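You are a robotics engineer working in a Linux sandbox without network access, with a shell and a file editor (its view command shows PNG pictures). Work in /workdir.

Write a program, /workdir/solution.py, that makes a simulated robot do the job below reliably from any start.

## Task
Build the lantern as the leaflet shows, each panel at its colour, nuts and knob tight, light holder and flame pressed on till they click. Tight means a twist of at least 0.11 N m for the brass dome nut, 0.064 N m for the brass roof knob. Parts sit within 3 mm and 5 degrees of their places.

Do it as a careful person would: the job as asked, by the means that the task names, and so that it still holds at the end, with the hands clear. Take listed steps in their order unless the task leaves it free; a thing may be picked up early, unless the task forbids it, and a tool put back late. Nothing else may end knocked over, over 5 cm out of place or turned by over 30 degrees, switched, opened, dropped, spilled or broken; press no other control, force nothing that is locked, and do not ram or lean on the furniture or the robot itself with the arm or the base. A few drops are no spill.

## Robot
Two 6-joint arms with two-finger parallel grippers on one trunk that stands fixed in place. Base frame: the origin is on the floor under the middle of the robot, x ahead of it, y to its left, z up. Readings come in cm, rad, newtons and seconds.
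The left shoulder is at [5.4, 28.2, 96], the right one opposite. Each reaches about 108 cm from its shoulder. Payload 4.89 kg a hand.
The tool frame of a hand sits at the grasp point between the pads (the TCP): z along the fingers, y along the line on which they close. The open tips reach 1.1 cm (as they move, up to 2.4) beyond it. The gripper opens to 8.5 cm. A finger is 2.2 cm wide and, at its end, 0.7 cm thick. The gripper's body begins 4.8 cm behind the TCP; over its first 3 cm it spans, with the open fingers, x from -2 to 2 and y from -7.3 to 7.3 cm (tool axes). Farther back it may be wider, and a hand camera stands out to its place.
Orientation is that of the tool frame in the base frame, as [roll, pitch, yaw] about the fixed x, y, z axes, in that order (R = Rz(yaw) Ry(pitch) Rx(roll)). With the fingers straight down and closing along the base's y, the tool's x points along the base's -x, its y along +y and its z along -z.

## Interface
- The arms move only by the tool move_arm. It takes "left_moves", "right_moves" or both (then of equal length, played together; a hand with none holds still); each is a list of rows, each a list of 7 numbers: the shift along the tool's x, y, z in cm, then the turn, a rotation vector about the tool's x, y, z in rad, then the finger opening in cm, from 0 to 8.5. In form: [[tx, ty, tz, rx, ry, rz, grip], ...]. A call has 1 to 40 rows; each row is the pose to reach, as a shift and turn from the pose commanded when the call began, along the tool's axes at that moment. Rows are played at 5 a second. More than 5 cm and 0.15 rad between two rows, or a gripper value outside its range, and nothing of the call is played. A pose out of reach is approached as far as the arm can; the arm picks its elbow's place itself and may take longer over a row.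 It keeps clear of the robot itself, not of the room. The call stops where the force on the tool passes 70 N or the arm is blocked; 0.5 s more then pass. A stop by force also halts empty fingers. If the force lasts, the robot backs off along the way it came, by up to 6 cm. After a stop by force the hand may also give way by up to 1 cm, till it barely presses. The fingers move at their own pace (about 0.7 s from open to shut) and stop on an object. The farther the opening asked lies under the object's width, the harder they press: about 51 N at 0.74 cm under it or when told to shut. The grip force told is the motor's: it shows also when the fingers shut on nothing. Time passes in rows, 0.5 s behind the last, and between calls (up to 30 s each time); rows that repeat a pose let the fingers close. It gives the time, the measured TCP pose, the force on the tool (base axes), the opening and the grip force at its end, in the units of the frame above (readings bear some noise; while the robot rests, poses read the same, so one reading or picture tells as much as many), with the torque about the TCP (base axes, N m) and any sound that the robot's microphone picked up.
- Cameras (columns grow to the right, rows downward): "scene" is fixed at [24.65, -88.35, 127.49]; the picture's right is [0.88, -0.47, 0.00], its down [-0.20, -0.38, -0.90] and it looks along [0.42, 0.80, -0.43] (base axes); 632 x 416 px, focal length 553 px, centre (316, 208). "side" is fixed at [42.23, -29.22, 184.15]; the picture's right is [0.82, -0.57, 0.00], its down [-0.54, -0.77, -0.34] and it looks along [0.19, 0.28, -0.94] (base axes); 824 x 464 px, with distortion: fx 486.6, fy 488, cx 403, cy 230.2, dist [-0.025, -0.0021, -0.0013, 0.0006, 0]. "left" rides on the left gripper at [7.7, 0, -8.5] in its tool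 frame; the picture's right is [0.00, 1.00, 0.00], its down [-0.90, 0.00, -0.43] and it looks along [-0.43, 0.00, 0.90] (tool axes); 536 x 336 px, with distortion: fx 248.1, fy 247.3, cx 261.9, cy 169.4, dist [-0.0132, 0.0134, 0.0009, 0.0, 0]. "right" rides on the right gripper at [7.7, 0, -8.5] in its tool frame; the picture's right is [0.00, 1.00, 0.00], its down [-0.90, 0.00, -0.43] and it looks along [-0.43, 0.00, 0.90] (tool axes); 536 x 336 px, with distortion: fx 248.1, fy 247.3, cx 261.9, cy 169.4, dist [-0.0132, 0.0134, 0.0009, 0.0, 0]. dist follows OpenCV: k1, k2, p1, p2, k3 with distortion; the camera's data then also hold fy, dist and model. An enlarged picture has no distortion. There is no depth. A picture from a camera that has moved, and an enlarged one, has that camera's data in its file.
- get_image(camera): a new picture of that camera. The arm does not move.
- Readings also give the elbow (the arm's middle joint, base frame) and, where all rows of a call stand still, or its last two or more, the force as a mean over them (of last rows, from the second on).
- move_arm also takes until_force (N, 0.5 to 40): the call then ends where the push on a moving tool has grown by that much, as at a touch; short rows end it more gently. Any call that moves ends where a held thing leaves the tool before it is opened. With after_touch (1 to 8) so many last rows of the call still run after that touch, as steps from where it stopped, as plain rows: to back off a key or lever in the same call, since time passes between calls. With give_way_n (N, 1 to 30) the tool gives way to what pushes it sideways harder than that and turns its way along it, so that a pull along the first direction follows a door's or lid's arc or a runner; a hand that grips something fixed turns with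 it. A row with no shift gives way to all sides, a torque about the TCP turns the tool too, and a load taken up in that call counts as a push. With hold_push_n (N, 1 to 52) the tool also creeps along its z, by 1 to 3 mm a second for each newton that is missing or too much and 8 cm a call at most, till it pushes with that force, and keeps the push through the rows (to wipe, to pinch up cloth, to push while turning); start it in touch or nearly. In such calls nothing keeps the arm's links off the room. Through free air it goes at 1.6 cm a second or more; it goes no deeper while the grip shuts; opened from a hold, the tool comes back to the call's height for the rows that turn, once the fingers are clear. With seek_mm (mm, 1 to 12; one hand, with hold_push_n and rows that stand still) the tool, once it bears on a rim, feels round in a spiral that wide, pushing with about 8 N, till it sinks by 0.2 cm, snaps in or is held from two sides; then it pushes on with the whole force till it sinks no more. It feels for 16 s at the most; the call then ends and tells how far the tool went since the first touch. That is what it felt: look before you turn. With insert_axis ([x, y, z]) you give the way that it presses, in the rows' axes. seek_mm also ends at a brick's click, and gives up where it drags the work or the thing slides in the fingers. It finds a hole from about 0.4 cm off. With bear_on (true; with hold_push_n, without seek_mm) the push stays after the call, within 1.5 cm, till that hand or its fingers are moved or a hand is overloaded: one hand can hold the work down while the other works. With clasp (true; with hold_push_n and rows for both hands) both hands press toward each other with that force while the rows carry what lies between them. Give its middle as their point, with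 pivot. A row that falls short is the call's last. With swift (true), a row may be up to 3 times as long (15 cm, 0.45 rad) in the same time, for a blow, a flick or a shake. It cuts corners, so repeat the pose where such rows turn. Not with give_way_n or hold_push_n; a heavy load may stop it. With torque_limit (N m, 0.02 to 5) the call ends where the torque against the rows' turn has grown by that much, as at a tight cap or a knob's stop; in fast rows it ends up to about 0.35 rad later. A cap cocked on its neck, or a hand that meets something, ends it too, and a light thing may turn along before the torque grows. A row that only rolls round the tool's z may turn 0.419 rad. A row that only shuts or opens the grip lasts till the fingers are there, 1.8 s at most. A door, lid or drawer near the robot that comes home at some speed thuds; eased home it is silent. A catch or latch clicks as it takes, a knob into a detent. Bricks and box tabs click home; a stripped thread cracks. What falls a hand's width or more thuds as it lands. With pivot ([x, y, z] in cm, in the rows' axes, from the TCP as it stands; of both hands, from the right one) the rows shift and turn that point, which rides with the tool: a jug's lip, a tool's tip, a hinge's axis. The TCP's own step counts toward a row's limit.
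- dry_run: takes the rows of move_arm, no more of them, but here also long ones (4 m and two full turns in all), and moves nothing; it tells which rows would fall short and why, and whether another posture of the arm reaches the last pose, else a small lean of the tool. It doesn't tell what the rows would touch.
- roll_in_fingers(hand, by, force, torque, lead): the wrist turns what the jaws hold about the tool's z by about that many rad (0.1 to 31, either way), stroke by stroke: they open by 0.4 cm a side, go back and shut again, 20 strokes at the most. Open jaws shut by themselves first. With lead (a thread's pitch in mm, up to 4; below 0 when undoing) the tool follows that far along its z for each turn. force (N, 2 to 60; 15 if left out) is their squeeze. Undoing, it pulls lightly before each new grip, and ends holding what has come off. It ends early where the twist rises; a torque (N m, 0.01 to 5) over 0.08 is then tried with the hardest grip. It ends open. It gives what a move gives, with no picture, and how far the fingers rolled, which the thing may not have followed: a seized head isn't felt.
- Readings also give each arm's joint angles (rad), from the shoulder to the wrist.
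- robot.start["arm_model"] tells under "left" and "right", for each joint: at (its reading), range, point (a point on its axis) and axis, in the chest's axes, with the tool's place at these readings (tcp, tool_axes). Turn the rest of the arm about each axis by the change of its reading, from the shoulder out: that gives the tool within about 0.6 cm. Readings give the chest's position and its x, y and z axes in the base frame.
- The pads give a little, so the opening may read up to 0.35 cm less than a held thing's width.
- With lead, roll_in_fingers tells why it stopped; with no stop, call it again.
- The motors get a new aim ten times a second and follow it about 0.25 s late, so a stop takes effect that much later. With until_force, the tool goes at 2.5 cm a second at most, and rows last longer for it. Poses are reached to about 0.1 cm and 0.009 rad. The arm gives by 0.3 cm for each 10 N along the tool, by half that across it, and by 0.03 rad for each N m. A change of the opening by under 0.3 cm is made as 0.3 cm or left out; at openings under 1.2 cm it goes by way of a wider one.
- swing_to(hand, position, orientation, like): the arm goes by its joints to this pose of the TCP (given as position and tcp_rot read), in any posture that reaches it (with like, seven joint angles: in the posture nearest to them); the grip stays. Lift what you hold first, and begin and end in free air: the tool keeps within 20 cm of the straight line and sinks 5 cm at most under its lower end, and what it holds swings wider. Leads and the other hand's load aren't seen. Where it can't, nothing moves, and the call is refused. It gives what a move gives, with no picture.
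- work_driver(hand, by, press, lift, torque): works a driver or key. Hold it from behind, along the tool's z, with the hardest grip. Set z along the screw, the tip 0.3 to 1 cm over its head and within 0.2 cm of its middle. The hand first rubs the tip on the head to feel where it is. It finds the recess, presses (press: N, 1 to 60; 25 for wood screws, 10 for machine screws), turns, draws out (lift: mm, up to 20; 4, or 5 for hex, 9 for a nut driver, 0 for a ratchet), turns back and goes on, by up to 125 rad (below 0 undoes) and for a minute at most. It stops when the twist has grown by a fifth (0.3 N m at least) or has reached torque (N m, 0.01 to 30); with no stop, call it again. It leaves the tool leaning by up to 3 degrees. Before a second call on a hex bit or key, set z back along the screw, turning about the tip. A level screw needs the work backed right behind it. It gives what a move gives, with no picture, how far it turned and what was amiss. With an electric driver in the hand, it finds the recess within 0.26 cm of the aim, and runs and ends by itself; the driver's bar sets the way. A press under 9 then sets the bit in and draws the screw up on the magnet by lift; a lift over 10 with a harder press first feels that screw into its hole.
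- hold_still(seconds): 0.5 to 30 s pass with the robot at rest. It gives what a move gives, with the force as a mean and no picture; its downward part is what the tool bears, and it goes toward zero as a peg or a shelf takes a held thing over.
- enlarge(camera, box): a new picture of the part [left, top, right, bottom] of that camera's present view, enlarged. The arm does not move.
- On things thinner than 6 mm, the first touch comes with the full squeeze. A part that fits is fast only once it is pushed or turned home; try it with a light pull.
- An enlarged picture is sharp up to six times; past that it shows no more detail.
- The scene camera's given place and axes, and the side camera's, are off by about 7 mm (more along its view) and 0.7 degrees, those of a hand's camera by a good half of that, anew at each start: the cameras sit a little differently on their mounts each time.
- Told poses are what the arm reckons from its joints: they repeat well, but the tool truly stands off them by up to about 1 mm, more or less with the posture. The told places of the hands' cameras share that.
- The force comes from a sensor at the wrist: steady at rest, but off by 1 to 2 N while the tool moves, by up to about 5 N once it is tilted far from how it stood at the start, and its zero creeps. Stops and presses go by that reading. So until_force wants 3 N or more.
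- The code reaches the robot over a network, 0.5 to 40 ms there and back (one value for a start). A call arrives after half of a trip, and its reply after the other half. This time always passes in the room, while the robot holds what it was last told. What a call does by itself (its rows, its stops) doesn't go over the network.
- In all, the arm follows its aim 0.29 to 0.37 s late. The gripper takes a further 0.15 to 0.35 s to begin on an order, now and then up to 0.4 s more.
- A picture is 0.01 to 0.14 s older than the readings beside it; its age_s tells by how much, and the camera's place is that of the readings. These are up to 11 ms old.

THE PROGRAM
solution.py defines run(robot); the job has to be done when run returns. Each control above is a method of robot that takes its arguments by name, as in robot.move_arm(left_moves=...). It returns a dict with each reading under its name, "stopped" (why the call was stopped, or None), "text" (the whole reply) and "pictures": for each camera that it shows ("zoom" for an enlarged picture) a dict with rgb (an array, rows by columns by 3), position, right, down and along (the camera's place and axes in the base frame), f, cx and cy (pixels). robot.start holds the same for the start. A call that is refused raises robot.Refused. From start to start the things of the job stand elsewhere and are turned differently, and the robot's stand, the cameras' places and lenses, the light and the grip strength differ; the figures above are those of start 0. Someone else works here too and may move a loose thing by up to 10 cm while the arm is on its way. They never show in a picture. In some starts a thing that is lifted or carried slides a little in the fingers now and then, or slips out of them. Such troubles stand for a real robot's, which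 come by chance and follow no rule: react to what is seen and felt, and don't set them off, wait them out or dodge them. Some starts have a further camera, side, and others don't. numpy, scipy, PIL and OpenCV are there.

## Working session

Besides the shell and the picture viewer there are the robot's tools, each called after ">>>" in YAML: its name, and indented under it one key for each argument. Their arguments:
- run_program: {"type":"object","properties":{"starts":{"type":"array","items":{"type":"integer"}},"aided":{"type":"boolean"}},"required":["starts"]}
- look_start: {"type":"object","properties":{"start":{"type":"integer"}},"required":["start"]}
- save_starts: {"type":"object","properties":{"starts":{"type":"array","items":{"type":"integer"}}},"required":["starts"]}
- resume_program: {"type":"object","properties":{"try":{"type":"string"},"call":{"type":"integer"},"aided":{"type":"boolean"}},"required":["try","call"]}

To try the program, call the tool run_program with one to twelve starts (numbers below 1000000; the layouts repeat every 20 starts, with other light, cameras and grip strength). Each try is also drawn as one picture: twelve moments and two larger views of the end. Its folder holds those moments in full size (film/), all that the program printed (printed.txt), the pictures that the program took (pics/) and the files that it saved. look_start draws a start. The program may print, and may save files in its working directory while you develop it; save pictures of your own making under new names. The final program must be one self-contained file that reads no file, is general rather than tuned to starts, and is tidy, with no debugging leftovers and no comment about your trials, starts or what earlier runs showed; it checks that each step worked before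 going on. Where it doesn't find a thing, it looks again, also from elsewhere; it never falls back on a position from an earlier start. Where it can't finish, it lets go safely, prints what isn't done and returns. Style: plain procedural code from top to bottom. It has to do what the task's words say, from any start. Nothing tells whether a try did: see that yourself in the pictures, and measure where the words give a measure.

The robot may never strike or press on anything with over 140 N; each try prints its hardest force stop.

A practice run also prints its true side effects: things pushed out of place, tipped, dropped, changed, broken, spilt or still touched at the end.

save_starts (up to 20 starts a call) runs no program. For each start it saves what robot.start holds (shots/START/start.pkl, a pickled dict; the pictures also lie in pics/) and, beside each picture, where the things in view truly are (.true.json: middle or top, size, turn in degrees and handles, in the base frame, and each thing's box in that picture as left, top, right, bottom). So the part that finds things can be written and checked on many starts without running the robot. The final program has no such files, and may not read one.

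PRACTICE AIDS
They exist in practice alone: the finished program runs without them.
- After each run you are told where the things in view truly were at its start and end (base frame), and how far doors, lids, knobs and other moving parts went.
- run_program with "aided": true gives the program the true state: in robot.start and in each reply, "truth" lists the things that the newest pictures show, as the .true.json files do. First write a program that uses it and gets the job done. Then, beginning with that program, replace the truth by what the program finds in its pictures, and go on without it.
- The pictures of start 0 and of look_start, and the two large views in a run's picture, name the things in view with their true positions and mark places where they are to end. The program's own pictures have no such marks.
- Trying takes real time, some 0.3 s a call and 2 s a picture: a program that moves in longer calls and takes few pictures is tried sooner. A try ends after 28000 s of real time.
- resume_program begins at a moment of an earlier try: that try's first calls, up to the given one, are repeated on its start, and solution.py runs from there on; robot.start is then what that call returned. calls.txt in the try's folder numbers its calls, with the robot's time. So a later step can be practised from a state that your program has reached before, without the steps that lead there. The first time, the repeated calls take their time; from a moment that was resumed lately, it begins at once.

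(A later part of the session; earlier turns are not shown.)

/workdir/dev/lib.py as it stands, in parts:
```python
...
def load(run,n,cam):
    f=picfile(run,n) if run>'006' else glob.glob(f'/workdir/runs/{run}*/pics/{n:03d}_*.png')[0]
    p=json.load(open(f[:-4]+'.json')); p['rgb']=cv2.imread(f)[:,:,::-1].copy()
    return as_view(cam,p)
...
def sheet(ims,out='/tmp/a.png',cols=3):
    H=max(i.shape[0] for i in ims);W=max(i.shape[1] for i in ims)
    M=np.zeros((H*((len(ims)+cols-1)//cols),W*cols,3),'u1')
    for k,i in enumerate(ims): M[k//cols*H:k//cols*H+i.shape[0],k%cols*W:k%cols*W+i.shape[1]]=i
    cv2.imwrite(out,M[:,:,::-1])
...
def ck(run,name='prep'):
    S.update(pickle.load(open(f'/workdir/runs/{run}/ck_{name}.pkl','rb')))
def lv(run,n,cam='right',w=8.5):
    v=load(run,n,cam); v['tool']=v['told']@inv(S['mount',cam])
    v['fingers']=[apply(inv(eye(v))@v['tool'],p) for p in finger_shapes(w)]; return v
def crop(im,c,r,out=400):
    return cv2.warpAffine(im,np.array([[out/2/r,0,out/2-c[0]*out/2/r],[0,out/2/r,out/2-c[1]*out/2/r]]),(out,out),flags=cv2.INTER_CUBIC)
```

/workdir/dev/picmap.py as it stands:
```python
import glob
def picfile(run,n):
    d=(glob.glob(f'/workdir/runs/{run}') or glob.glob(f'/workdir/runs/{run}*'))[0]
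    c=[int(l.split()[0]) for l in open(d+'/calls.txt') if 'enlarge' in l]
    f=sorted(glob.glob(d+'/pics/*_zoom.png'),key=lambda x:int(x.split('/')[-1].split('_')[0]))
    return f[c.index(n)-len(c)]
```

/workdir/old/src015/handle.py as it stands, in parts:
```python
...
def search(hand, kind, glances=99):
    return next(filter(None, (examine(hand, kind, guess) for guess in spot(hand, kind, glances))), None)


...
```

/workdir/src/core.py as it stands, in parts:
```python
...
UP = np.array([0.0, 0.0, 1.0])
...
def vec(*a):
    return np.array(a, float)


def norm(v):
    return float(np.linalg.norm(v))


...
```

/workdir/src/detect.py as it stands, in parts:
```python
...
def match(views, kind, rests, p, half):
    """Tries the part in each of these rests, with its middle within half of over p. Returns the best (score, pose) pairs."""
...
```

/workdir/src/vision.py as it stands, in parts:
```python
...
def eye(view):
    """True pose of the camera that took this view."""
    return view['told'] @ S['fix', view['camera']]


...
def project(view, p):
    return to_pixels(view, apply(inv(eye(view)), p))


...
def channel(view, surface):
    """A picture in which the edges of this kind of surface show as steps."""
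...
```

```bash
cd /workdir && cat show.py; ls runs/019_start20 | head -20; cat dev/lib.py; sed -n 1,200p src/vision.py
```

```text
"""show.py run fit# ... : overlays of these fits -> /tmp/a.png"""
import sys,glob,cv2,numpy as np,os
exec(open('/workdir/dev/picmap.py').read())
d=(glob.glob('/workdir/runs/'+sys.argv[1]) or glob.glob('/workdir/runs/'+sys.argv[1]+'*'))[0]; T=[]
for a in sys.argv[2:]:
    if a[0]=='p': f=picfile(sys.argv[1],int(a[1:]))
    else: f=glob.glob(d+'/f%03d_*.jpg'%int(a))[0]
    im=cv2.imread(f)
    for k in range(max(1,im.shape[1]//530)):
        t=np.zeros((330,536,3),'u1'); c=im[:330,k*(im.shape[1]//max(1,im.shape[1]//530)):][:,:536]; t[:c.shape[0],:c.shape[1]]=c
        cv2.putText(t,os.path.basename(f)[:-4],(3,16),0,.55,(0,255,255),1); T.append(t)
C=min(3,len(T)); T+=[T[0]*0]*(-len(T)%C)
M=np.vstack([np.hstack(T[i:i+C]) for i in range(0,len(T),C)]); s=float(os.environ.get('Z',.8))
cv2.imwrite('/tmp/a.png',cv2.resize(M,None,fx=s,fy=s,interpolation=cv2.INTER_AREA))
calls.txt
ck_blue.pkl
ck_flame.pkl
ck_frame.pkl
ck_green.pkl
ck_holder.pkl
ck_knob.pkl
ck_light.pkl
ck_near.pkl
ck_nut0.pkl
ck_nut1.pkl
ck_nut2.pkl
ck_nut3.pkl
ck_pink.pkl
ck_post0.pkl
ck_post1.pkl
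ck_post2.pkl
ck_post3.pkl
ck_prep.pkl
ck_roof.pkl
import json,glob,os,pickle,sys
from scipy.optimize import least_squares
for _f in os.environ.get('PARTS','core motion vision parts detect').split():
    exec(open(f'/workdir/src/{_f}.py').read())
np.set_printoptions(suppress=True,linewidth=180,precision=3)
for c in ('left','right','scene','side'): S['fix',c]=np.eye(4); S['grey',c]=np.float32([4.9,-.04,.01])
exec(open('/workdir/dev/picmap.py').read())
def load(run,n,cam):
    f=picfile(run,n) if run>'006' else glob.glob(f'/workdir/runs/{run}*/pics/{n:03d}_*.png')[0]
    p=json.load(open(f[:-4]+'.json')); p['rgb']=cv2.imread(f)[:,:,::-1].copy()
    return as_view(cam,p)
def draw(view,model,T,up=1):
    im=np.ascontiguousarray(cv2.resize(view['rgb'],None,fx=up,fy=up,interpolation=cv2.INTER_CUBIC).clip(0,255).astype('u1'))
    hands=[apply(inv(T),c) for c in view.get('fingers',[])]
    for name,pieces,covers in model:
        P,N=outline(view,pieces,covers+hands,T)
        for u in (to_pixels(view,apply(T,P))+.5)*up-.5:
            cv2.circle(im,(int(round(u[0]*16)),int(round(u[1]*16))),10,(0,255,255),-1,cv2.LINE_AA,4)
    return im
def sheet(ims,out='/tmp/a.png',cols=3):
    H=max(i.shape[0] for i in ims);W=max(i.shape[1] for i in ims)
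    M=np.zeros((H*((len(ims)+cols-1)//cols),W*cols,3),'u1')
    for k,i in enumerate(ims): M[k//cols*H:k//cols*H+i.shape[0],k%cols*W:k%cols*W+i.shape[1]]=i
    cv2.imwrite(out,M[:,:,::-1])
def geofit(build,g0,views,place,gs,reaches=(.25,.15,.1,.06,.05)):
    """joint fit of geometry and pose: build(g)->model, place(g,view)->T"""
    g=np.array(g0,float); g0=g.copy()
    for reach in reaches:
        obs=[]
        for v in views:
            T=place(g,v)
            for k,(name,pieces,covers) in enumerate(build(g)):
                P,N=outline(v,pieces,covers,T)
                if len(P)<3: continue
                q=apply(T,P);uv=to_pixels(v,q);sc=v['f']/np.median(q[:,2])
                o,s=edge_offsets(v,name,uv,N,max(3,reach*sc)); m=s>0.04
                obs.append((v,k,(uv+N*o[:,None])[m],sc))
        def res(g):
            M=build(g); out=[]
            for v,k,e,sc in obs:
                T=place(g,v); d=[]
                for p in M[k][1]:
                    uv=to_pixels(v,apply(T,p)); pg=uv[hull(uv)]; ed=np.roll(pg,-1,0)-pg
                    n=np.c_[ed[:,1],-ed[:,0]]/(np.linalg.norm(ed,axis=1)[:,None]+1e-9)
                    d.append((e@n.T-(pg*n).sum(1)).max(1))
                out.append(np.min(d,0)/sc/0.02)
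            return np.concatenate(out+[(g-g0)/gs])
        r=least_squares(res,g,loss='cauchy',f_scale=max(.5,reach/.1),diff_step=None,max_nfev=15); g=r.x
    print('inl',np.mean(np.abs(r.fun)<1.25).round(2),'med',(np.median(np.abs(r.fun))*.2).round(3),'mm')
    return g
def views(run,s):
    V=pickle.load(open(glob.glob(f'/workdir/runs/{run}_start{s}/views.pkl')[0],'rb'))
    for k,l in V.items():
        if k!='truth':
            for v in l: v['rgb']=v['rgb'].astype('f4')
    if 'survey' in V: S['grey','right']=table_grey(V['survey']); S['grey','left']=table_grey(V['lsurvey'])
    return V
def true(V,n,k=None):
    l=[frame([*t['centre'][:2],t['foot_top_z'][0]],rz(np.radians(t['yaw']+90))) for t in V['truth'] if n in t['name']]
    return l if k is None else l[k]
def ck(run,name='prep'):
    S.update(pickle.load(open(f'/workdir/runs/{run}/ck_{name}.pkl','rb')))
def lv(run,n,cam='right',w=8.5):
    v=load(run,n,cam); v['tool']=v['told']@inv(S['mount',cam])
    v['fingers']=[apply(inv(eye(v))@v['tool'],p) for p in finger_shapes(w)]; return v
def crop(im,c,r,out=400):
    return cv2.warpAffine(im,np.array([[out/2/r,0,out/2-c[0]*out/2/r],[0,out/2/r,out/2-c[1]*out/2/r]]),(out,out),flags=cv2.INTER_CUBIC)


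# ---------------------------------------------------------------- pictures and outline fitting

def as_view(camera, picture):
    axes = np.array([picture['right'], picture['down'], picture['along']], float).T
    told = frame(picture['position'], Rotation.from_matrix(axes).as_matrix())
    return {'camera': camera, 'told': told, 'f': picture['f'], 'centre': vec(picture['cx'], picture['cy']) - 0.5,
            'rgb': np.asarray(picture['rgb'], np.float32)}


def look(hand, target=None, radius=None, past_load=True):
    """A picture from a hand's camera: all of its view, or enlarged to show this radius round the target."""
    lens = S['lens', hand]
    height, width = lens['rgb'].shape[:2]
    window = [0, 0, width, height]
    if target is not None:
        q = apply(inv(tcp(hand) @ S['mount', hand] @ S['fix', hand]), target)
        half = np.clip(radius * lens['f'] / max(q[2], 1.0), height / 12, height / 2) * vec(width / height, 1)
        middle = np.clip(to_pixels(lens, q), half, (width, height) - half)
        window = [int(round(c)) for c in (*(middle - half), *(middle + half))]
    view = as_view(hand, S['robot'].enlarge(camera=hand, box=window)['pictures']['zoom'])
    view['tool'] = view['told'] @ inv(S['mount', hand])
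    hiding = finger_shapes(opening(hand))
    if past_load and S['held', hand]:
        kind, H = S['held', hand]
        hiding += [apply(H, piece) for piece in pieces_of(kind)]
    view['fingers'] = [apply(inv(eye(view)) @ view['tool'], piece) for piece in hiding]
    return view


def eye(view):
    """True pose of the camera that took this view."""
    return view['told'] @ S['fix', view['camera']]


def to_pixels(view, q):
    return q[..., :2] / np.maximum(q[..., 2:], 0.5) * view['f'] + view['centre']


def project(view, p):
    return to_pixels(view, apply(inv(eye(view)), p))


def on_level(view, uv, z):
    """Where the rays through these pixels meet the level plane at height z."""
    E = eye(view)
    xy = (np.asarray(uv, float) - view['centre']) / view['f']
    ray = np.concatenate([xy, np.ones_like(xy[..., :1])], -1) @ E[:3, :3].T
    return E[:3, 3] + ray * ((z - E[2, 3]) / np.minimum(ray[..., 2:], -1e-3))


HUES = {'wood': (44, 14, 0.11), 'orange': (65, 5, 0.3), 'brass': (75, 11, 0.22), 'yellow': (76, 12, 0.15),
        'green': (115, 28, 0.1), 'pink': (-5, 18, 0.1), 'blue': (-155, 35, 0.08)}     # hue, its spread, least strength


def ramp(x, low, high):
    return np.clip((x - low) / (high - low), 0, 1)


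def tints(view):
    """Log brightness and two log colour ratios of each pixel."""
    r, g, b = cv2.split(np.log(cv2.GaussianBlur(view['rgb'], (0, 0), 0.8) + 10))
    return cv2.merge([(r + g + b) / 3, r - g, g - b])


def likeness(view, surface):
    """Two pictures: one in which this kind of surface is higher than its surroundings, and where the colour suits it."""
    if surface not in view:
        light, u, v = cv2.split(tints(view) - S['grey', view['camera']])
        colour = np.hypot(u, v)
        if surface in ('white', 'black'):
            view[surface] = light * (1.2 if surface == 'white' else -2.0), ramp(colour, 0.3, 0.15)
        else:
            hue, width, faint = HUES[surface]
            off = np.abs(wrap(np.degrees(np.arctan2(v, u)) - hue, 360))
            bright = ramp(light + (2 * u + v) / 3, -0.4, -0.05) if surface == 'orange' else 1.0
            suits = ramp(colour, faint, 2 * faint) * ramp(off, width + min(width, 7), width) * bright
            view[surface] = suits, suits
    return view[surface]


def channel(view, surface):
    """A picture in which the edges of this kind of surface show as steps."""
    if 'edges' not in view:
        r, g, b = cv2.split(cv2.GaussianBlur(view['rgb'], (0, 0), 0.8))
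        light = 0.5 * np.log((r + g + b) / 3 + 12)
        warm, gold = (r - b) / (r + b + 16), (g - b) / (g + b + 16)
        view['edges'] = {'black': -light, 'hole': -light, 'wood': warm, 'brass': gold, 'orange': gold,
                         'any': cv2.merge([light, warm, gold])}
    return view['edges'].get(surface, view['edges']['any'])


def sample(image, uv):
    uv = np.asarray(uv, np.float32)
    return cv2.remap(image, uv[..., 0], uv[..., 1], cv2.INTER_LINEAR, borderMode=cv2.BORDER_REPLICATE)


def hull(uv):
    return cv2.convexHull(uv.astype(np.float32), returnPoints=False)[:, 0]


def inside(polygon, uv, margin):
    edge = np.roll(polygon, -1, 0) - polygon
    normal = np.c_[edge[:, 1], -edge[:, 0]] / (np.linalg.norm(edge, axis=1)[:, None] + 1e-9)
    return (uv @ normal.T - (polygon * normal).sum(1)).max(1) < margin


def outline(view, pieces, covers, T, spacing=4.0):
    """Points, in the part's frame, along the visible outline of convex pieces, with their outward picture normals."""
    def polygon(vertices):
        uv = to_pixels(view, apply(T, vertices))
        order = hull(uv)
        return vertices[order], uv[order], apply(T, vertices[order])[:, 2]

    shapes = [polygon(p) for p in pieces]
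    masks = [polygon(p)[1] for p in covers]
    height, width = view['rgb'].shape[:2]
    points, normals = [np.zeros((0, 3))], [np.zeros((0, 2))]
    for i, (P, uv, depth) in enumerate(shapes):
        edge = np.roll(uv, -1, 0) - uv
        length = np.linalg.norm(edge, axis=1) + 1e-9
        end = np.cumsum(length)
        s = np.arange(spacing / 2, end[-1], max(spacing, end[-1] / 300))
        k = np.searchsorted(end, s)
        t = (1 - (end[k] - s) / length[k])[:, None]
        j = (k + 1) % len(P)
        at = uv[k] + t * edge[k]
        t = t * depth[k, None] / (t * depth[k, None] + (1 - t) * depth[j, None])
        keep = (at > 4).all(1) & (at < (width - 5, height - 5)).all(1)
        for other in masks + [shape[1] for n, shape in enumerate(shapes) if n != i]:
            keep &= ~inside(other, at, 2.0)
        points.append((P[k] + t * (P[j] - P[k]))[keep])
        normals.append((np.c_[edge[k, 1], -edge[k, 0]] / length[k, None])[keep])
    return np.concatenate(points), np.concatenate(normals)


def edge_profiles(view, name, uv, normals, reach):
    """Strength of the step from inside to outside, at each offset along each normal."""
    stride = max(1.0, reach / 14)
    t = np.arange(-np.ceil(reach / stride) - 2, np.ceil(reach / stride) + 3) * stride
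    line = uv[:, None] + normals[:, None] * t[None, :, None]
    side = 1.3 * normals[:, None, ::-1] * (1, -1)
    value = sum(sample(channel(view, name), line + k * side) for k in (-1, 0, 1)) / 3
    step = (value[:, :-4] + 2 * value[:, 1:-3] - 2 * value[:, 3:-1] - value[:, 4:]) / 3
    return t[2:-2], np.linalg.norm(step, axis=2) if step.ndim == 3 else step


def edge_offsets(view, name, uv, normals, reach):
    t, step = edge_profiles(view, name, uv, normals, reach)
    k = np.argmax((np.maximum(step, 0) ** 0.7 * np.exp(-(t / reach) ** 2))[:, 1:-1], 1) + 1
    rows = np.arange(len(k))
    for _ in range(2):
        k = np.clip(k + np.argmax([step[rows, k + d] for d in (-1, 0, 1)], 0) - 1, 1, len(t) - 2)
    a, b, c = (step[rows, k + d] for d in (-1, 0, 1))
    peak = (b >= a) & (b >= c)
    return t[k] + np.clip((a - c) / (2 * np.minimum(a - 2 * b + c, -1e-6)), -0.5, 0.5) * (t[1] - t[0]), b * peak


def fit(model, place, spread, views, reaches=(0.4, 0.25, 0.15, 0.08, 0.05), x=None):
    """Fits parameters x, so that the model at place(x, view), in camera axes, lies on the edges in the views.

    spread is how far each parameter is expected from zero. Returns x and the share of the outline that lies on an edge.
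    """
    spread = np.asarray(spread, float)
    x = np.zeros(len(spread)) if x is None else np.array(x, float)
    share = 0.0
    for reach in reaches:
        J, miss, weight, tolerance = [], [], [], []
        for view in views:
            T = place(x, view)
            nudged = [place(x + 1e-4 * e, view) for e in np.eye(len(x))]
            hands = [apply(inv(T), cover) for cover in view.get('fingers', [])]
            for name, pieces, covers in model:
                P, N = outline(view, pieces, covers + hands, T)
                if len(P) < 3:
                    continue
                q = apply(T, P)
                uv = to_pixels(view, q)
                scale = view['f'] / np.median(q[:, 2])
                offset, strength = edge_offsets(view, name, uv, N, max(3.0, reach * scale))
                J.append(np.stack([((to_pixels(view, apply(M, P)) - uv) * N).sum(1) / 1e-4 for M in nudged], 1) / scale)
                miss.append(offset / scale)
                weight.append(np.clip((strength - 0.02) / 0.08, 0, 1))
                tolerance.append(np.full(len(P), max(0.025, 1.2 / scale)))
        if not J:
            return x, 0.0
        J, miss, weight, tolerance = map(np.concatenate, (J, miss, weight, tolerance))
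        dx = np.zeros(len(x))
        for width in np.geomspace(reach, reach / 5, 6):
            w = weight / (1 + ((miss - J @ dx) / np.maximum(width, tolerance / 2)) ** 2) ** 2 / (2 * tolerance) ** 2
            dx = np.linalg.solve(J.T @ (J * w[:, None]) + np.diag(spread ** -2.0), J.T @ (w * miss) - x / spread ** 2)
        x = x + dx
        share = float(np.mean((np.abs(miss - J @ dx) < tolerance) * np.minimum(1, 3 * weight)))
    return x, share
```

```bash
cd /workdir && python3 lg.py 019_start20 780 892 "nut n|hold|screw|roll" | cut -c1-170 | head -30; Z=1 python3 show.py 019_start20 279 281 290 300 337 333
```

```text
 790 1310.0 hold #250 r frame fits 1 sh 0.92 d [0. 0.03 0.04] rot [0. 0. 0.01]
 795 1317.2 hold #256 r frame fits 6 sh 0.71 d [-0. 0.02 0.01] rot [0. 0. 0.]
 798 1319.4 hold #262 r frame fits 6 sh 0.71 d [-0. 0.01 0.01] rot [0. 0. -0.]
 818 1351.7 screw_on nut
 824 1362.0 meas #265 nut n2 sh 0.49 [62.85 -33.32 74.8] yaw 0.3 tilt 1.1 TRUE [62.9, -33.3] z74.6 y-92.0 t0 ag 0.82
 824 1362.0 meas #266 nut n2 sh 0.37 [62.39 -34.15 75.67] yaw 80.3 tilt 84.9 TRUE [62.9, -33.3] z74.6 y-92.0 t0 ag 0.77
 824 1362.0 meas #267 nut n2 sh 0.59 [62.91 -33.17 74.85] yaw -2.9 tilt 11.0 TRUE [62.9, -33.3] z74.6 y-92.0 t0 ag 0.83
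 827 1365.7 meas #271 nut n1 sh 0.59 [62.9 -33.14 74.85] yaw -2.9 tilt 11.0 TRUE [62.9, -33.3] z74.6 y-92.0 t0
 827 1365.7 meas #272 nut n4 sh 0.56 [62.91 -33.14 74.82] yaw -2.9 tilt 10.9 TRUE [62.9, -33.3] z74.6 y-92.0 t0
 835 1377.0 hold #273 r nut fits 1 sh 0.83 d [-0. 0.01 -0.04] rot [-0. -0. -0.]
 841 1384.6 hold #275 r nut fits 1 sh 0.83 d [-0. 0. -0.01] rot [-0. -0. -0.]
 844 1386.6 hold #276 r nut fits 1 sh 0.79 d [-0. -0. -0.] rot [-0. 0. -0.]
 853 1447.9 roll r {'hand': 'right', 'by': 13, 'force': 15, 'torque': 0.16, 'lead': 0.8} [79.46 -7.49 92.02] F [0.4 0.7 -0.1] w 2.6 | fingers rolled: 13.003 strokes: 6
 860 1504.6 roll r {'hand': 'right', 'by': 13, 'force': 15, 'torque': 0.16, 'lead': 0.8} [79.52 -7.47 91.79] F [0.5 0.3 -0.1] w 2.6 | fingers rolled: 13.003 strokes: 6
 866 1566.3 roll r {'hand': 'right', 'by': 13, 'force': 15, 'torque': 0.16, 'lead': 0.8} [79.55 -7.38 91.56] F [0.9 -0.1 -0.8] w 2.6 | fingers rolled: 11.502 strokes: 7 s
 872 1576.3 meas #277 nut n2 sh 0.79 [79.6 -7.42 88.94] yaw -2.9 tilt 0.0 TRUE [79.6, -7.4] z88.8 y-65.0 t0
 877 1584.0 screw_on nut
 883 1594.2 meas #279 nut n2 sh 0.41 [62.72 -38.31 74.8] yaw -0.5 tilt 0.8 TRUE [62.7, -38.3] z74.6 y-92.0 t0 ag 0.81
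 883 1594.2 meas #280 nut n2 sh 0.34 [63.06 -37.48 75.7] yaw 74.1 tilt 101.7 TRUE [62.7, -38.3] z74.6 y-92.0 t0 ag 0.76
 883 1594.2 meas #281 nut n2 sh 0.61 [62.9 -38.31 74.84] yaw -5.8 tilt 11.1 TRUE [62.7, -38.3] z74.6 y-92.0 t0 ag 0.83
 887 1598.8 meas #285 nut n1 sh 0.70 [62.73 -38.24 74.9] yaw -5.8 tilt 11.0 TRUE [62.7, -38.3] z74.6 y-92.0 t0
 887 1598.8 meas #286 nut n4 sh 0.52 [62.91 -38.3 74.73] yaw -6.0 tilt 11.0 TRUE [62.7, -38.3] z74.6 y-92.0 t0
 892 1605.4 hold #290 r nut fits 4 sh 0.53 d [-0. 0.01 -0.02] rot [0. 0. 0.]
```

View /tmp/a.png

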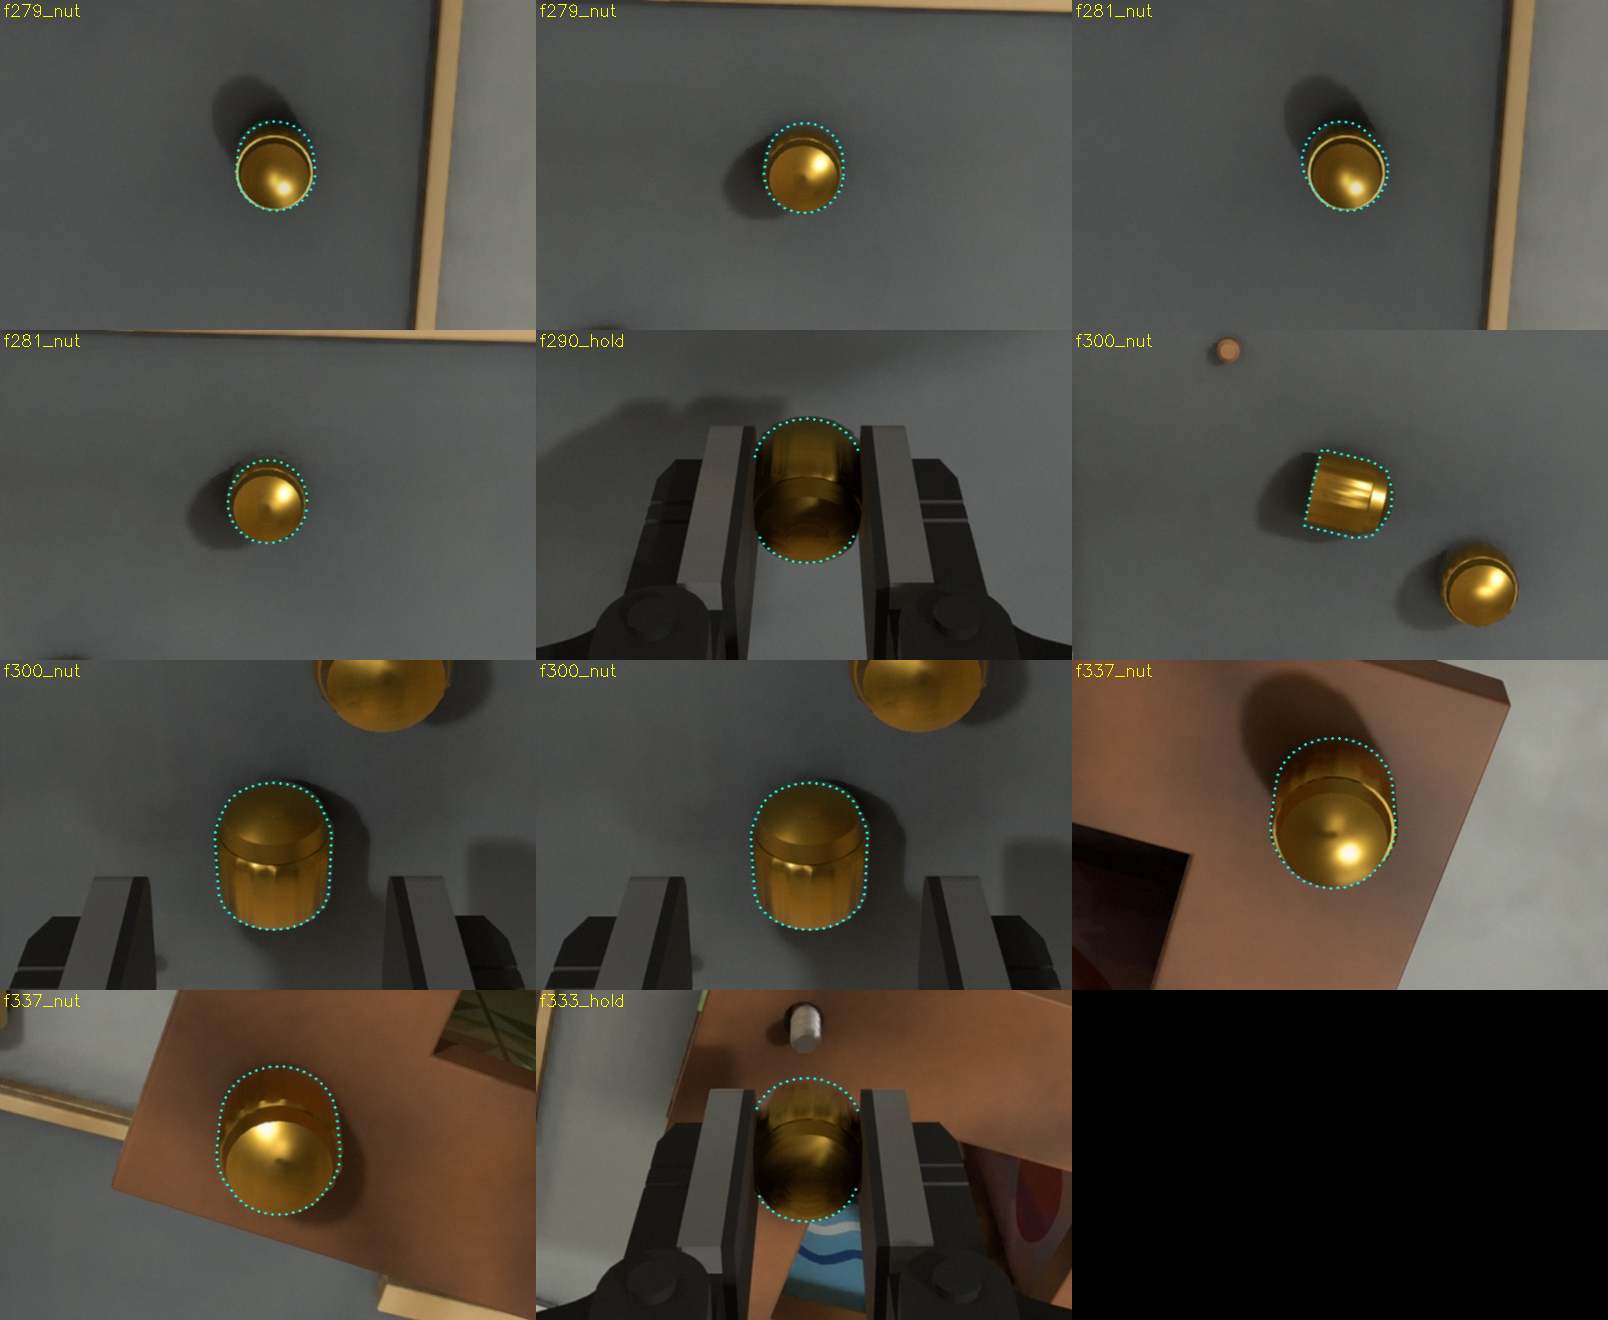

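```bash
cd /workdir && cat > nutlog.py <<'E'
import sys,re,glob
for d in sorted(glob.glob('runs/%s*'%sys.argv[1])):
    L=open(d+'/log.txt').read().split('\n'); print(d[-7:]); tilt=None; out=None
    for i,l in enumerate(L):
        m=re.search(r'examined (nut|knob) q (\S+).*tilt (\S+)',l)
        if m and float(m[2])>.5: tilt=m[3]
        if 'screw_on' in l and '!!' not in l: kind=l.split()[-1]
        if 'roll r' in l or 'roll_' in l:
            if out is None:
                prev=L[i-1]; hv=[x for x in L[max(0,i-4):i] if '-> hover' in x]
                g=lambda s:[float(x) for x in re.search(r'\[\s*(-?[\d.]+\s+-?[\d.]+\s+-?[\d.]+)\s*\]',s)[1].split()]
                p0=g(prev); sh=[x for x in L[max(0,i-8):i] if ' hold ' in x]
                out='  %s %s t%s sh%s z%.2f F%s:'%(l.split()[0],kind,tilt if hv else 'RE',re.search(r'sh (\S+)',sh[-1])[1] if sh and hv else '',p0[2],re.search(r'F (\[.*?\])',prev)[1])
            p=g(l[l.index('}'):]); out+=' (%.2f,%.2f,z%.2f r%.0f%s)'%(p[0]-p0[0],p[1]-p0[1],p[2],float(re.search(r'rolled: (\S+)',l)[1]),' '+l.split('stopped:')[1][:0 if 'torque asked' in l else 60] if 'stopped:' in l else '')
        if out and ('CHECKPOINT' in l or '!!' in l): print(out,'OK' if 'CHECK' in l else 'BAD'); out=None
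E
python3 nutlog.py 019
```

```text
start20
  853 nut t11.0 sh0.79 z92.14 F[0.5 1.6 0.4]: (0.07,0.01,z92.02 r13) (0.13,0.03,z91.79 r13) (0.16,0.12,z91.56 r12 ) OK
  964 nut t10.3 sh0.47 z92.18 F[ 0.7 -2.5 -0.9]: (-0.24,0.17,z92.08 r13) (-0.43,0.26,z91.86 r13) (-0.56,0.30,z91.54 r12 ) BAD
  1002 nut tRE sh z91.80 F[ 0.9 -0.5  0.2]: (0.01,0.00,z91.80 r0 ) OK
  1047 nut t12.0 sh0.88 z92.21 F[ 0.8 -0.4  0.2]: (-0.03,-0.04,z92.09 r13) (-0.04,-0.04,z91.91 r13) (-0.01,-0.10,z91.68 r13) (0.05,-0.09,z91.72 r1 ) OK
  1219 nut t0.0 sh0.72 z92.26 F[0.6 0.6 0. ]: (0.04,-0.01,z92.11 r13) (-0.03,-0.01,z91.95 r13) (0.01,0.02,z91.76 r12 ) OK
  1371 knob t0.0 sh0.93 z95.76 F[ 0.5  0.7 -0.2]: (0.01,0.02,z95.51 r13) (-0.09,0.01,z95.51 r13) (-0.09,0.10,z95.53 r12 ) OK
start21
start22
  775 nut t10.4 sh0.91 z92.35 F[ 2.4 -0.9  1.3]: (-0.06,0.02,z92.19 r13) (-0.02,0.03,z92.01 r13) (0.11,-0.02,z91.86 r13) (0.08,0.04,z91.84 r1 ) OK
  858 nut t0.0 sh0.53 z92.46 F[ 0.6 -0.1  1. ]: (-0.07,0.05,z92.24 r13) (-0.17,0.07,z92.09 r13) (-0.15,0.06,z91.89 r11 ) OK
  903 nut t10.8 sh0.90 z92.68 F[ 1.6 -0.2  0.8]: (0.00,0.01,z92.71 r3  the grip shut on nothing) BAD
  986 nut t11.9 sh0.83 z92.44 F[1.8 0.1 0.8]: (-0.03,0.06,z92.25 r3  the grip shut on nothing) BAD
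start23
  769 nut t10.7 sh0.79 z92.37 F[-0.7 -0.7  0.3]: (0.04,0.05,z92.20 r13) (-0.01,0.13,z91.99 r13) (0.07,0.18,z91.72 r13) (0.06,0.09,z91.73 r1 ) OK
  826 nut t11.8 sh0.58 z92.43 F[-0.6 -1.   0.8]: (-0.06,-0.01,z92.26 r13) (-0.19,0.04,z92.05 r13) (-0.16,-0.07,z91.85 r13) (-0.11,-0.09,z91.79 r1 ) OK
  881 nut t9.8 sh0.58 z92.33 F[ 0.6 -1.8  1.7]: (-0.07,-0.01,z92.24 r13) (-0.08,0.04,z91.88 r13) (-0.02,0.03,z91.67 r13) (0.01,0.01,z91.63 r1 ) OK
  927 nut t11.5 sh0.53 z92.35 F[-1.1 -1.5  0.5]: (-0.17,-0.04,z92.24 r13) (-0.12,-0.03,z91.99 r13) (-0.16,0.09,z91.90 r12 ) OK
  1045 knob t0.0 sh0.96 z95.82 F[-2.2 -1.4  1.4]: (-0.07,0.01,z95.81 r13) (-0.02,-0.06,z95.79 r13) (-0.07,-0.14,z95.84 r11 ) OK
start24
  914 nut t10.2 sh0.66 z92.65 F[ 0.   0.6 -0.7]: (0.00,0.02,z92.92 r13) (0.10,0.01,z92.42 r13) (0.15,0.07,z93.09 r10  the grip shut on nothing) BAD
  943 nut tRE sh z91.80 F[-0.3  0.6  0. ]: (-0.01,0.04,z91.76 r3 ) OK
  982 nut t10.8 sh0.64 z92.49 F[ 0.1  1.3 -0.4]: (-0.15,-0.06,z92.44 r13) (-0.22,-0.01,z92.16 r13) (-0.30,-0.02,z92.00 r13) (-0.18,0.00,z91.84 r1 ) OK
  1035 nut t9.6 sh0.77 z92.44 F[0.8 1.  0.1]: (-0.03,0.00,z92.29 r13) (-0.08,0.00,z92.12 r13) (-0.11,-0.02,z91.96 r13) (-0.11,-0.03,z91.94 r1 ) OK
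  1140 nut t9.9 sh0.64 z92.45 F[-0.2  0.4  0. ]: (-0.03,0.00,z92.29 r13) (-0.05,-0.01,z92.17 r13) (-0.04,0.00,z91.84 r13) (-0.04,0.00,z91.82 r1 ) OK
  1388 knob t0.0 sh1.00 z95.78 F[0.  1.3 0.6]: (-0.06,0.07,z95.74 r13) (-0.10,0.03,z95.57 r13) (-0.21,0.05,z95.71 r12 ) OK
start25
  756 nut t0.0 sh0.67 z92.42 F[-0.7 -0.4  0.1]: (0.06,0.08,z92.40 r13) (0.12,0.12,z92.06 r13) (0.12,0.20,z91.87 r13) (0.14,0.18,z91.77 r1 ) OK
  818 nut t13.2 sh0.76 z92.35 F[-0.4 -0.8  0.5]: (0.03,-0.03,z92.26 r13) (-0.01,-0.05,z92.26 r13) (-0.09,0.02,z92.09 r10 ) OK
  867 nut t10.5 sh0.63 z92.33 F[0.2 1.  0.4]: (-0.01,-0.04,z92.16 r13) (0.01,-0.01,z92.01 r13) (0.02,-0.02,z91.84 r13) (0.02,-0.01,z91.84 r1 ) OK
  919 nut t11.6 sh0.70 z92.16 F[-1.   1.7 -3.7]: (-0.07,-0.08,z92.12 r3  the grip shut on nothing) BAD
  1613 knob t0.0 sh0.96 z95.78 F[-0.6 -0.8 -0.3]: (-0.11,-0.07,z95.70 r13) (0.09,-0.21,z96.06 r13) (0.09,-0.18,z95.79 r11 ) OK
start26
  1338 nut t10.0 sh0.76 z92.22 F[ 2.6  1.4 -1.7]: (-0.03,0.14,z92.11 r11) (0.06,0.11,z91.92 r13) (0.12,0.12,z91.70 r13) (0.09,-0.04,z91.57 r2 ) OK
  1389 nut t11.7 sh0.70 z92.20 F[ 1.1  1.6 -4.9]: (-0.04,0.02,z92.39 r2  the grip shut on nothing) BAD
  1579 nut t9.5 sh0.74 z92.19 F[ 1.1  0.9 -3.1]: (-0.12,-0.01,z92.19 r13) (-0.23,0.00,z91.78 r13) (-0.32,0.09,z91.53 r13) (-0.11,-0.07,z91.49 r1 ) OK
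  1661 nut t10.5 sh0.67 z92.08 F[ 2.8  0.7 -4.3]: (-0.07,0.20,z92.52 r3  the grip shut on nothing) BAD
  1797 nut t13.3 sh0.72 z92.47 F[-0.1  1.1 -0.3]: (0.03,-0.04,z92.26 r13) (0.02,-0.01,z92.11 r13) (0.03,0.03,z91.97 r13) (0.04,-0.13,z91.92 r2 ) OK
start27
  884 nut t11.0 sh0.64 z92.49 F[0.1 0.  0.4]: (0.02,-0.02,z92.19 r3  the grip shut on nothing) BAD
  976 nut t13.5 sh0.60 z92.69 F[0.  0.2 0.5]: (0.03,0.01,z92.55 r13) (0.00,0.00,z92.30 r13) (0.19,0.04,z92.16 r13) (0.09,0.09,z92.06 r1 ) OK
  1026 nut t10.5 sh0.58 z92.55 F[-0.3  0.2  0.7]: (-0.07,-0.09,z92.22 r2  the grip shut on nothing) BAD
  1264 nut t12.5 sh0.47 z92.55 F[0.4 0.4 0.7]: (-0.05,-0.10,z92.29 r2  the grip shut on nothing) BAD
  1341 nut t14.7 sh0.55 z92.55 F[0.1 0.3 0.6]: (-0.06,0.03,z92.91 r3  the grip shut on nothing) BAD
  1420 nut t13.9 sh0.48 z92.85 F[0.5 0.6 0.9]: (0.01,-0.06,z92.70 r3  the grip shut on nothing) BAD
  1499 nut t14.9 sh0.40 z92.55 F[0.  0.8 0.1]: (-0.02,-0.07,z92.33 r3  the grip shut on nothing) BAD
  1716 nut t11.5 sh0.62 z92.49 F[-0.3  0.7  0.4]: (-0.03,-0.01,z92.18 r2  the grip shut on nothing) BAD
  1836 nut t15.7 sh0.57 z92.62 F[0.2 0.6 0.2]: (-0.01,-0.01,z92.35 r3  the grip shut on nothing) BAD
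start28
  1173 nut t10.0 sh0.78 z92.09 F[ 0.7 -0.4  1.9]: (0.12,-0.01,z91.87 r13) (0.14,0.03,z91.77 r13) (0.16,0.06,z91.63 r12 ) OK
  1215 nut t13.5 sh0.65 z92.60 F[ 1.1 -0.8  1.9]: (-0.06,0.00,z92.48 r2  the grip shut on nothing) BAD
  1289 nut t10.1 sh0.72 z91.91 F[ 1.3 -0.7  0.6]: (-0.09,-0.01,z91.87 r13) (-0.15,0.06,z91.51 r13) (-0.12,-0.04,z91.33 r13) (-0.14,-0.04,z91.31 r1 ) OK
  1345 nut t14.4 sh0.63 z92.76 F[ 0.1 -0.1  1.2]: (0.01,-0.06,z92.57 r13) (-0.04,-0.05,z92.36 r13) (0.12,-0.08,z92.15 r13) (0.11,-0.01,z92.15 r1 ) OK
  1398 nut t0.0 sh0.75 z92.33 F[-0.9 -1.7  0.8]: (-0.06,0.05,z92.24 r13) (-0.05,0.09,z91.88 r13) (-0.04,0.08,z91.57 r13) (-0.07,0.08,z91.60 r1 ) OK
  1522 knob t0.0 sh0.97 z95.74 F[ 0.6 -1.4  1.1]: (-0.05,0.04,z95.56 r13) (-0.15,0.01,z95.65 r13) (-0.13,0.04,z95.71 r12 ) OK
start29
  990 nut t11.3 sh0.57 z92.38 F[-0.5  0.8  1.7]: (-0.21,0.10,z92.19 r13) (-0.18,0.09,z91.94 r13) (-0.01,0.17,z91.74 r13) (-0.03,0.15,z91.66 r1 ) OK
  1067 nut t0.0 sh0.57 z92.38 F[-1.9  0.2  1. ]: (-0.11,-0.13,z92.25 r13) (-0.17,-0.12,z92.07 r13) (-0.16,-0.22,z91.73 r13) (-0.25,-0.04,z91.57 r1 ) OK
  1132 nut t10.8 sh0.56 z92.09 F[-0.3  1.1  2.6]: (-0.23,-0.09,z92.08 r13) (-0.21,-0.04,z91.77 r13) (-0.12,-0.03,z91.58 r13) (-0.06,-0.01,z91.49 r1 ) OK
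  1190 nut t10.1 sh0.55 z92.47 F[0.6 0.4 2.4]: (-0.11,-0.07,z92.22 r2  the grip shut on nothing) BAD
  1923 knob t12.8 sh0.41 z95.94 F[-0.3  1.2  3. ]: (-0.03,-0.01,z95.62 r3  the grip shut on nothing) BAD
start30
  873 nut t11.4 sh0.54 z92.45 F[-0.9  0.  -0.3]: (0.07,0.00,z92.27 r13) (-0.05,0.10,z92.09 r13) (-0.05,0.21,z91.86 r13) (-0.04,0.18,z91.83 r1 ) OK
  923 nut t10.7 sh0.67 z92.61 F[-0.3  0.   1. ]: (-0.04,0.00,z92.39 r13) (-0.05,-0.04,z92.25 r13) (-0.11,0.00,z92.07 r13) (-0.13,-0.02,z92.08 r1 ) OK
  972 nut t10.6 sh0.48 z92.23 F[-1.2  0.3 -0.6]: (-0.11,-0.01,z92.13 r13) (-0.14,-0.03,z91.81 r13) (0.02,-0.09,z91.68 r13) (0.04,-0.03,z91.70 r1 ) OK
  1019 nut t12.0 sh0.57 z92.18 F[-1.3  0.3  0.2]: (-0.04,0.02,z92.04 r13) (-0.08,0.04,z91.80 r13) (-0.11,0.04,z91.64 r12 ) OK
  1137 knob t0.0 sh0.93 z95.74 F[-1.7  0.5  0.9]: (-0.03,0.10,z95.67 r13) (-0.04,0.17,z95.72 r13) (-0.05,0.14,z95.59 r12 ) OK
start31
  1294 nut t10.3 sh0.46 z92.52 F[0.5 0.5 0. ]: (0.01,-0.01,z92.17 r3  the grip shut on nothing) BAD
  1346 nut t0.0 sh0.81 z92.22 F[ 0.7  0.4 -0.6]: (0.00,0.05,z92.02 r13) (-0.06,0.10,z91.90 r13) (-0.03,0.14,z91.55 r12 ) OK
  1587 nut t11.7 sh0.71 z92.28 F[0.9 0.9 0. ]: (-0.08,-0.01,z92.11 r13) (-0.15,-0.01,z91.89 r13) (-0.20,-0.07,z91.72 r12 ) OK
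  1637 nut t13.1 sh0.71 z92.47 F[ 1.1  1.2 -0.7]: (-0.09,-0.03,z92.33 r13) (-0.02,-0.07,z92.07 r13) (0.04,-0.03,z91.99 r13) (0.06,-0.02,z91.90 r1 ) OK
```

```bash
cd /workdir && cat dev/picmap.py; sed -n 875,890p runs/019_start20/calls.txt | cut -c1-150; cat > dev/t_nut.py <<'E'
import os; os.environ['PARTS']='core motion vision parts detect handle steps'
exec(open('/workdir/dev/lib.py').read())
import re
# dataset of examine calls on small parts
D=[]
for d in sorted(glob.glob('/workdir/runs/019_start*')):
    run=os.path.basename(d); L=open(d+'/log.txt').read().split('\n'); calls=open(d+'/calls.txt').read().split('\n')
    for i,l in enumerate(L):
        m=re.match(r'\s*(\d+)\s+\S+\s+examined (nut|knob|flame) q (\S+) \[(.*?)\] yaw (\S+) tilt (\S+)',l)
        if m:
            n=int(m[1]); tr=[re.search(r'TRUE \[(.*?), (.*?)\] z(\S+) y(\S+) t(\S*)',x) for x in L[i-9:i] if x.split() and x.split()[0]==m[1]]
            tr=[t.groups() for t in tr if t]
            D.append((run,n,m[2],float(m[3]),[float(x) for x in m[4].split()],float(m[5]),float(m[6]),tr))
pickle.dump(D,open('/tmp/small.pkl','wb')); print(len(D),sum(d[3]>.9 for d in D))
E
python3 dev/t_nut.py
```

```text
import glob
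def picfile(run,n):
    d=(glob.glob(f'/workdir/runs/{run}') or glob.glob(f'/workdir/runs/{run}*'))[0]
    c=[int(l.split()[0]) for l in open(d+'/calls.txt') if 'enlarge' in l]
    f=sorted(glob.glob(d+'/pics/*_zoom.png'),key=lambda x:int(x.split('/')[-1].split('_')[0]))
    return f[c.index(n)-len(c)]
875 1582.8 s move_arm
876 1584.0 s move_arm
877 1584.0 s enlarge
878 1586.9 s move_arm
879 1586.9 s enlarge
880 1591.0 s move_arm
881 1591.0 s enlarge
882 1594.2 s move_arm
883 1594.2 s enlarge
884 1595.6 s move_arm
885 1597.2 s move_arm
886 1598.8 s move_arm
887 1598.8 s enlarge
888 1599.9 s move_arm
889 1601.8 s move_arm
890 1603.4 s move_arm
729 204
```

```bash
cd /workdir && cat > dev/t_nut2.py <<'E'
import os; os.environ['PARTS']='core motion vision parts detect handle steps'
exec(open('/workdir/dev/lib.py').read())
D=[d for d in pickle.load(open('/tmp/small.pkl','rb')) if d[3]>.9 and d[2]=='nut']
ims=[]
for run,n,kind,q,p,yaw,tilt,tr in D[::14][:10]:
    ck(run,'prep'); 
    try: v=lv(run,n)
    except Exception as e: print(e); continue
    c=project(v,vec(*p)+.9*UP); r=1.7*v['f']/norm(eye(v)[:3,3]-p)
    im=crop(v['rgb'],c,r,150); g=channel(v,'brass'); 
    r_,g_,b_=cv2.split(cv2.GaussianBlur(v['rgb'],(0,0),.8))
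    g2=np.log((r_+g_)/2+4)-np.log(b_+4)
    f=lambda g,k:np.dstack([crop(np.clip(g*k+40,0,255).astype('f4'),c,r,150)]*3)
    ims.append(np.vstack([im*1.5,f(g,300),f(g2,120)]).clip(0,255).astype('u1'))
sheet(ims,cols=10)
E
python3 dev/t_nut2.py
```

```text
(no output)
```

View /tmp/a.png

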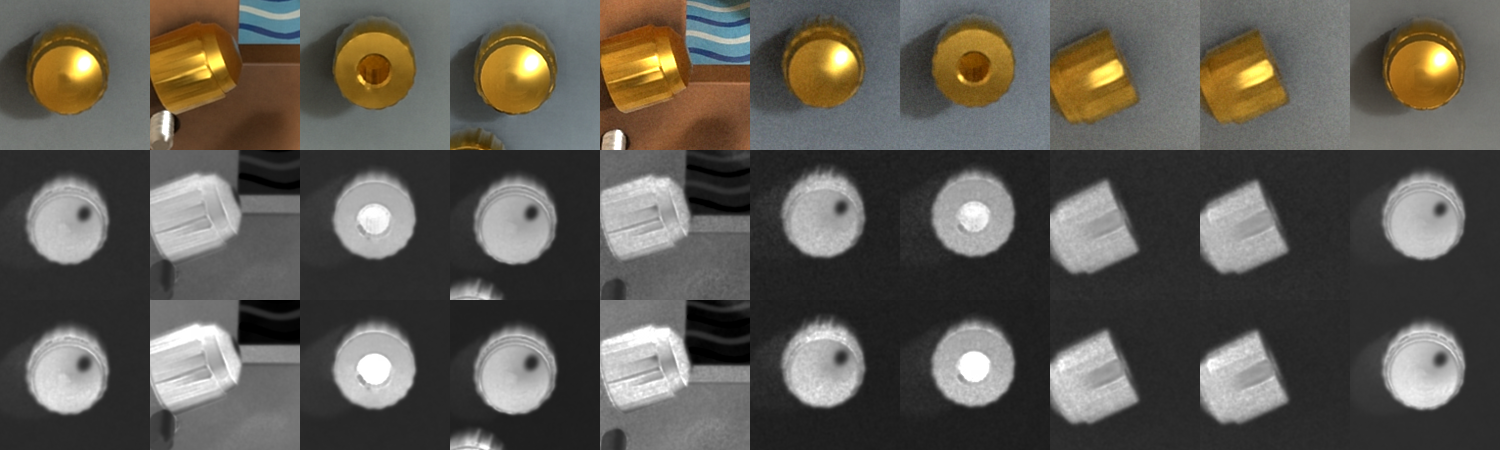

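```bash
cd /workdir && cat > drops.py <<'E'
import sys,re,glob
for d in sorted(sum([glob.glob('runs/%s*'%a) for a in sys.argv[1:]],[])):
    L=open(d+'/log.txt').read().split('\n'); last=-9; grip=None; base=None
    for i,l in enumerate(L):
        m=re.search(r'meas #\d+ (base|top) n2 .*?\[(\S+)\s+(\S+)',l)
        if m: base=(float(m[2]),float(m[3]))
        if ' grip ' in l: grip=l
        m=re.search(r'!! (\w+) the (\w+) slipped',l)
        if m and int(l.split()[0])>last+3:
            last=int(l.split()[0]); k=m[2]
            mv=[x for x in L[i-4:i] if 'move' in x and 'left the tool' in x or 'INJ' in x]
            at=re.search(r'\[(.*?)\]',mv[-1].split('}')[-1])[1] if mv else '?'
            nx=[]
            for x in L[i:]:
                if 'CHECKPOINT' in x or 'GAVE' in x or (' take ' in x and '!!' not in x): break
                if 'examined '+k in x: nx.append(x)
            nx=[x for x in nx if float(re.search(r' q (\S+)',x)[1])>.75]
            print(d[5:],last,m[1],k,'base',base and '%.0f,%.0f'%base,'at',at,'->',re.sub(r'.*examined \w+ ','',nx[-1]) if nx else None)
E
python3 drops.py 018 019; grep -h "t180\|t17[0-9]" runs/019*/log.txt | grep -o "TRUE.*" | sed 's/ ag.*//' | sort | uniq -c | sort -rn | head -20
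```

```text
     90 TRUE [64.5, -39.0] z74.6 y113.0 t180
      7 TRUE [64.2, -34.6] z74.6 y-180.0 t180
      6 TRUE [64.5, -37.8] z74.6 y113.0 t180
      5 TRUE [70.3, -33.6] z74.6 y72.0 t180
      5 TRUE [70.2, -42.4] z74.6 y-19.0 t180
      3 TRUE [64.5, -38.3] z74.6 y113.0 t180
      2 TRUE [76.5, -21.9] z75.8 y178.0 t180
      2 TRUE [76.5, -21.8] z75.8 y177.0 t180Traceback (most recent call last):
  File "/workdir/drops.py", line 6, in <module>
    if m: base=(float(m[2]),float(m[3]))
                ~~~~~^^^^^^
ValueError: could not convert string to float: '86.2,'
```

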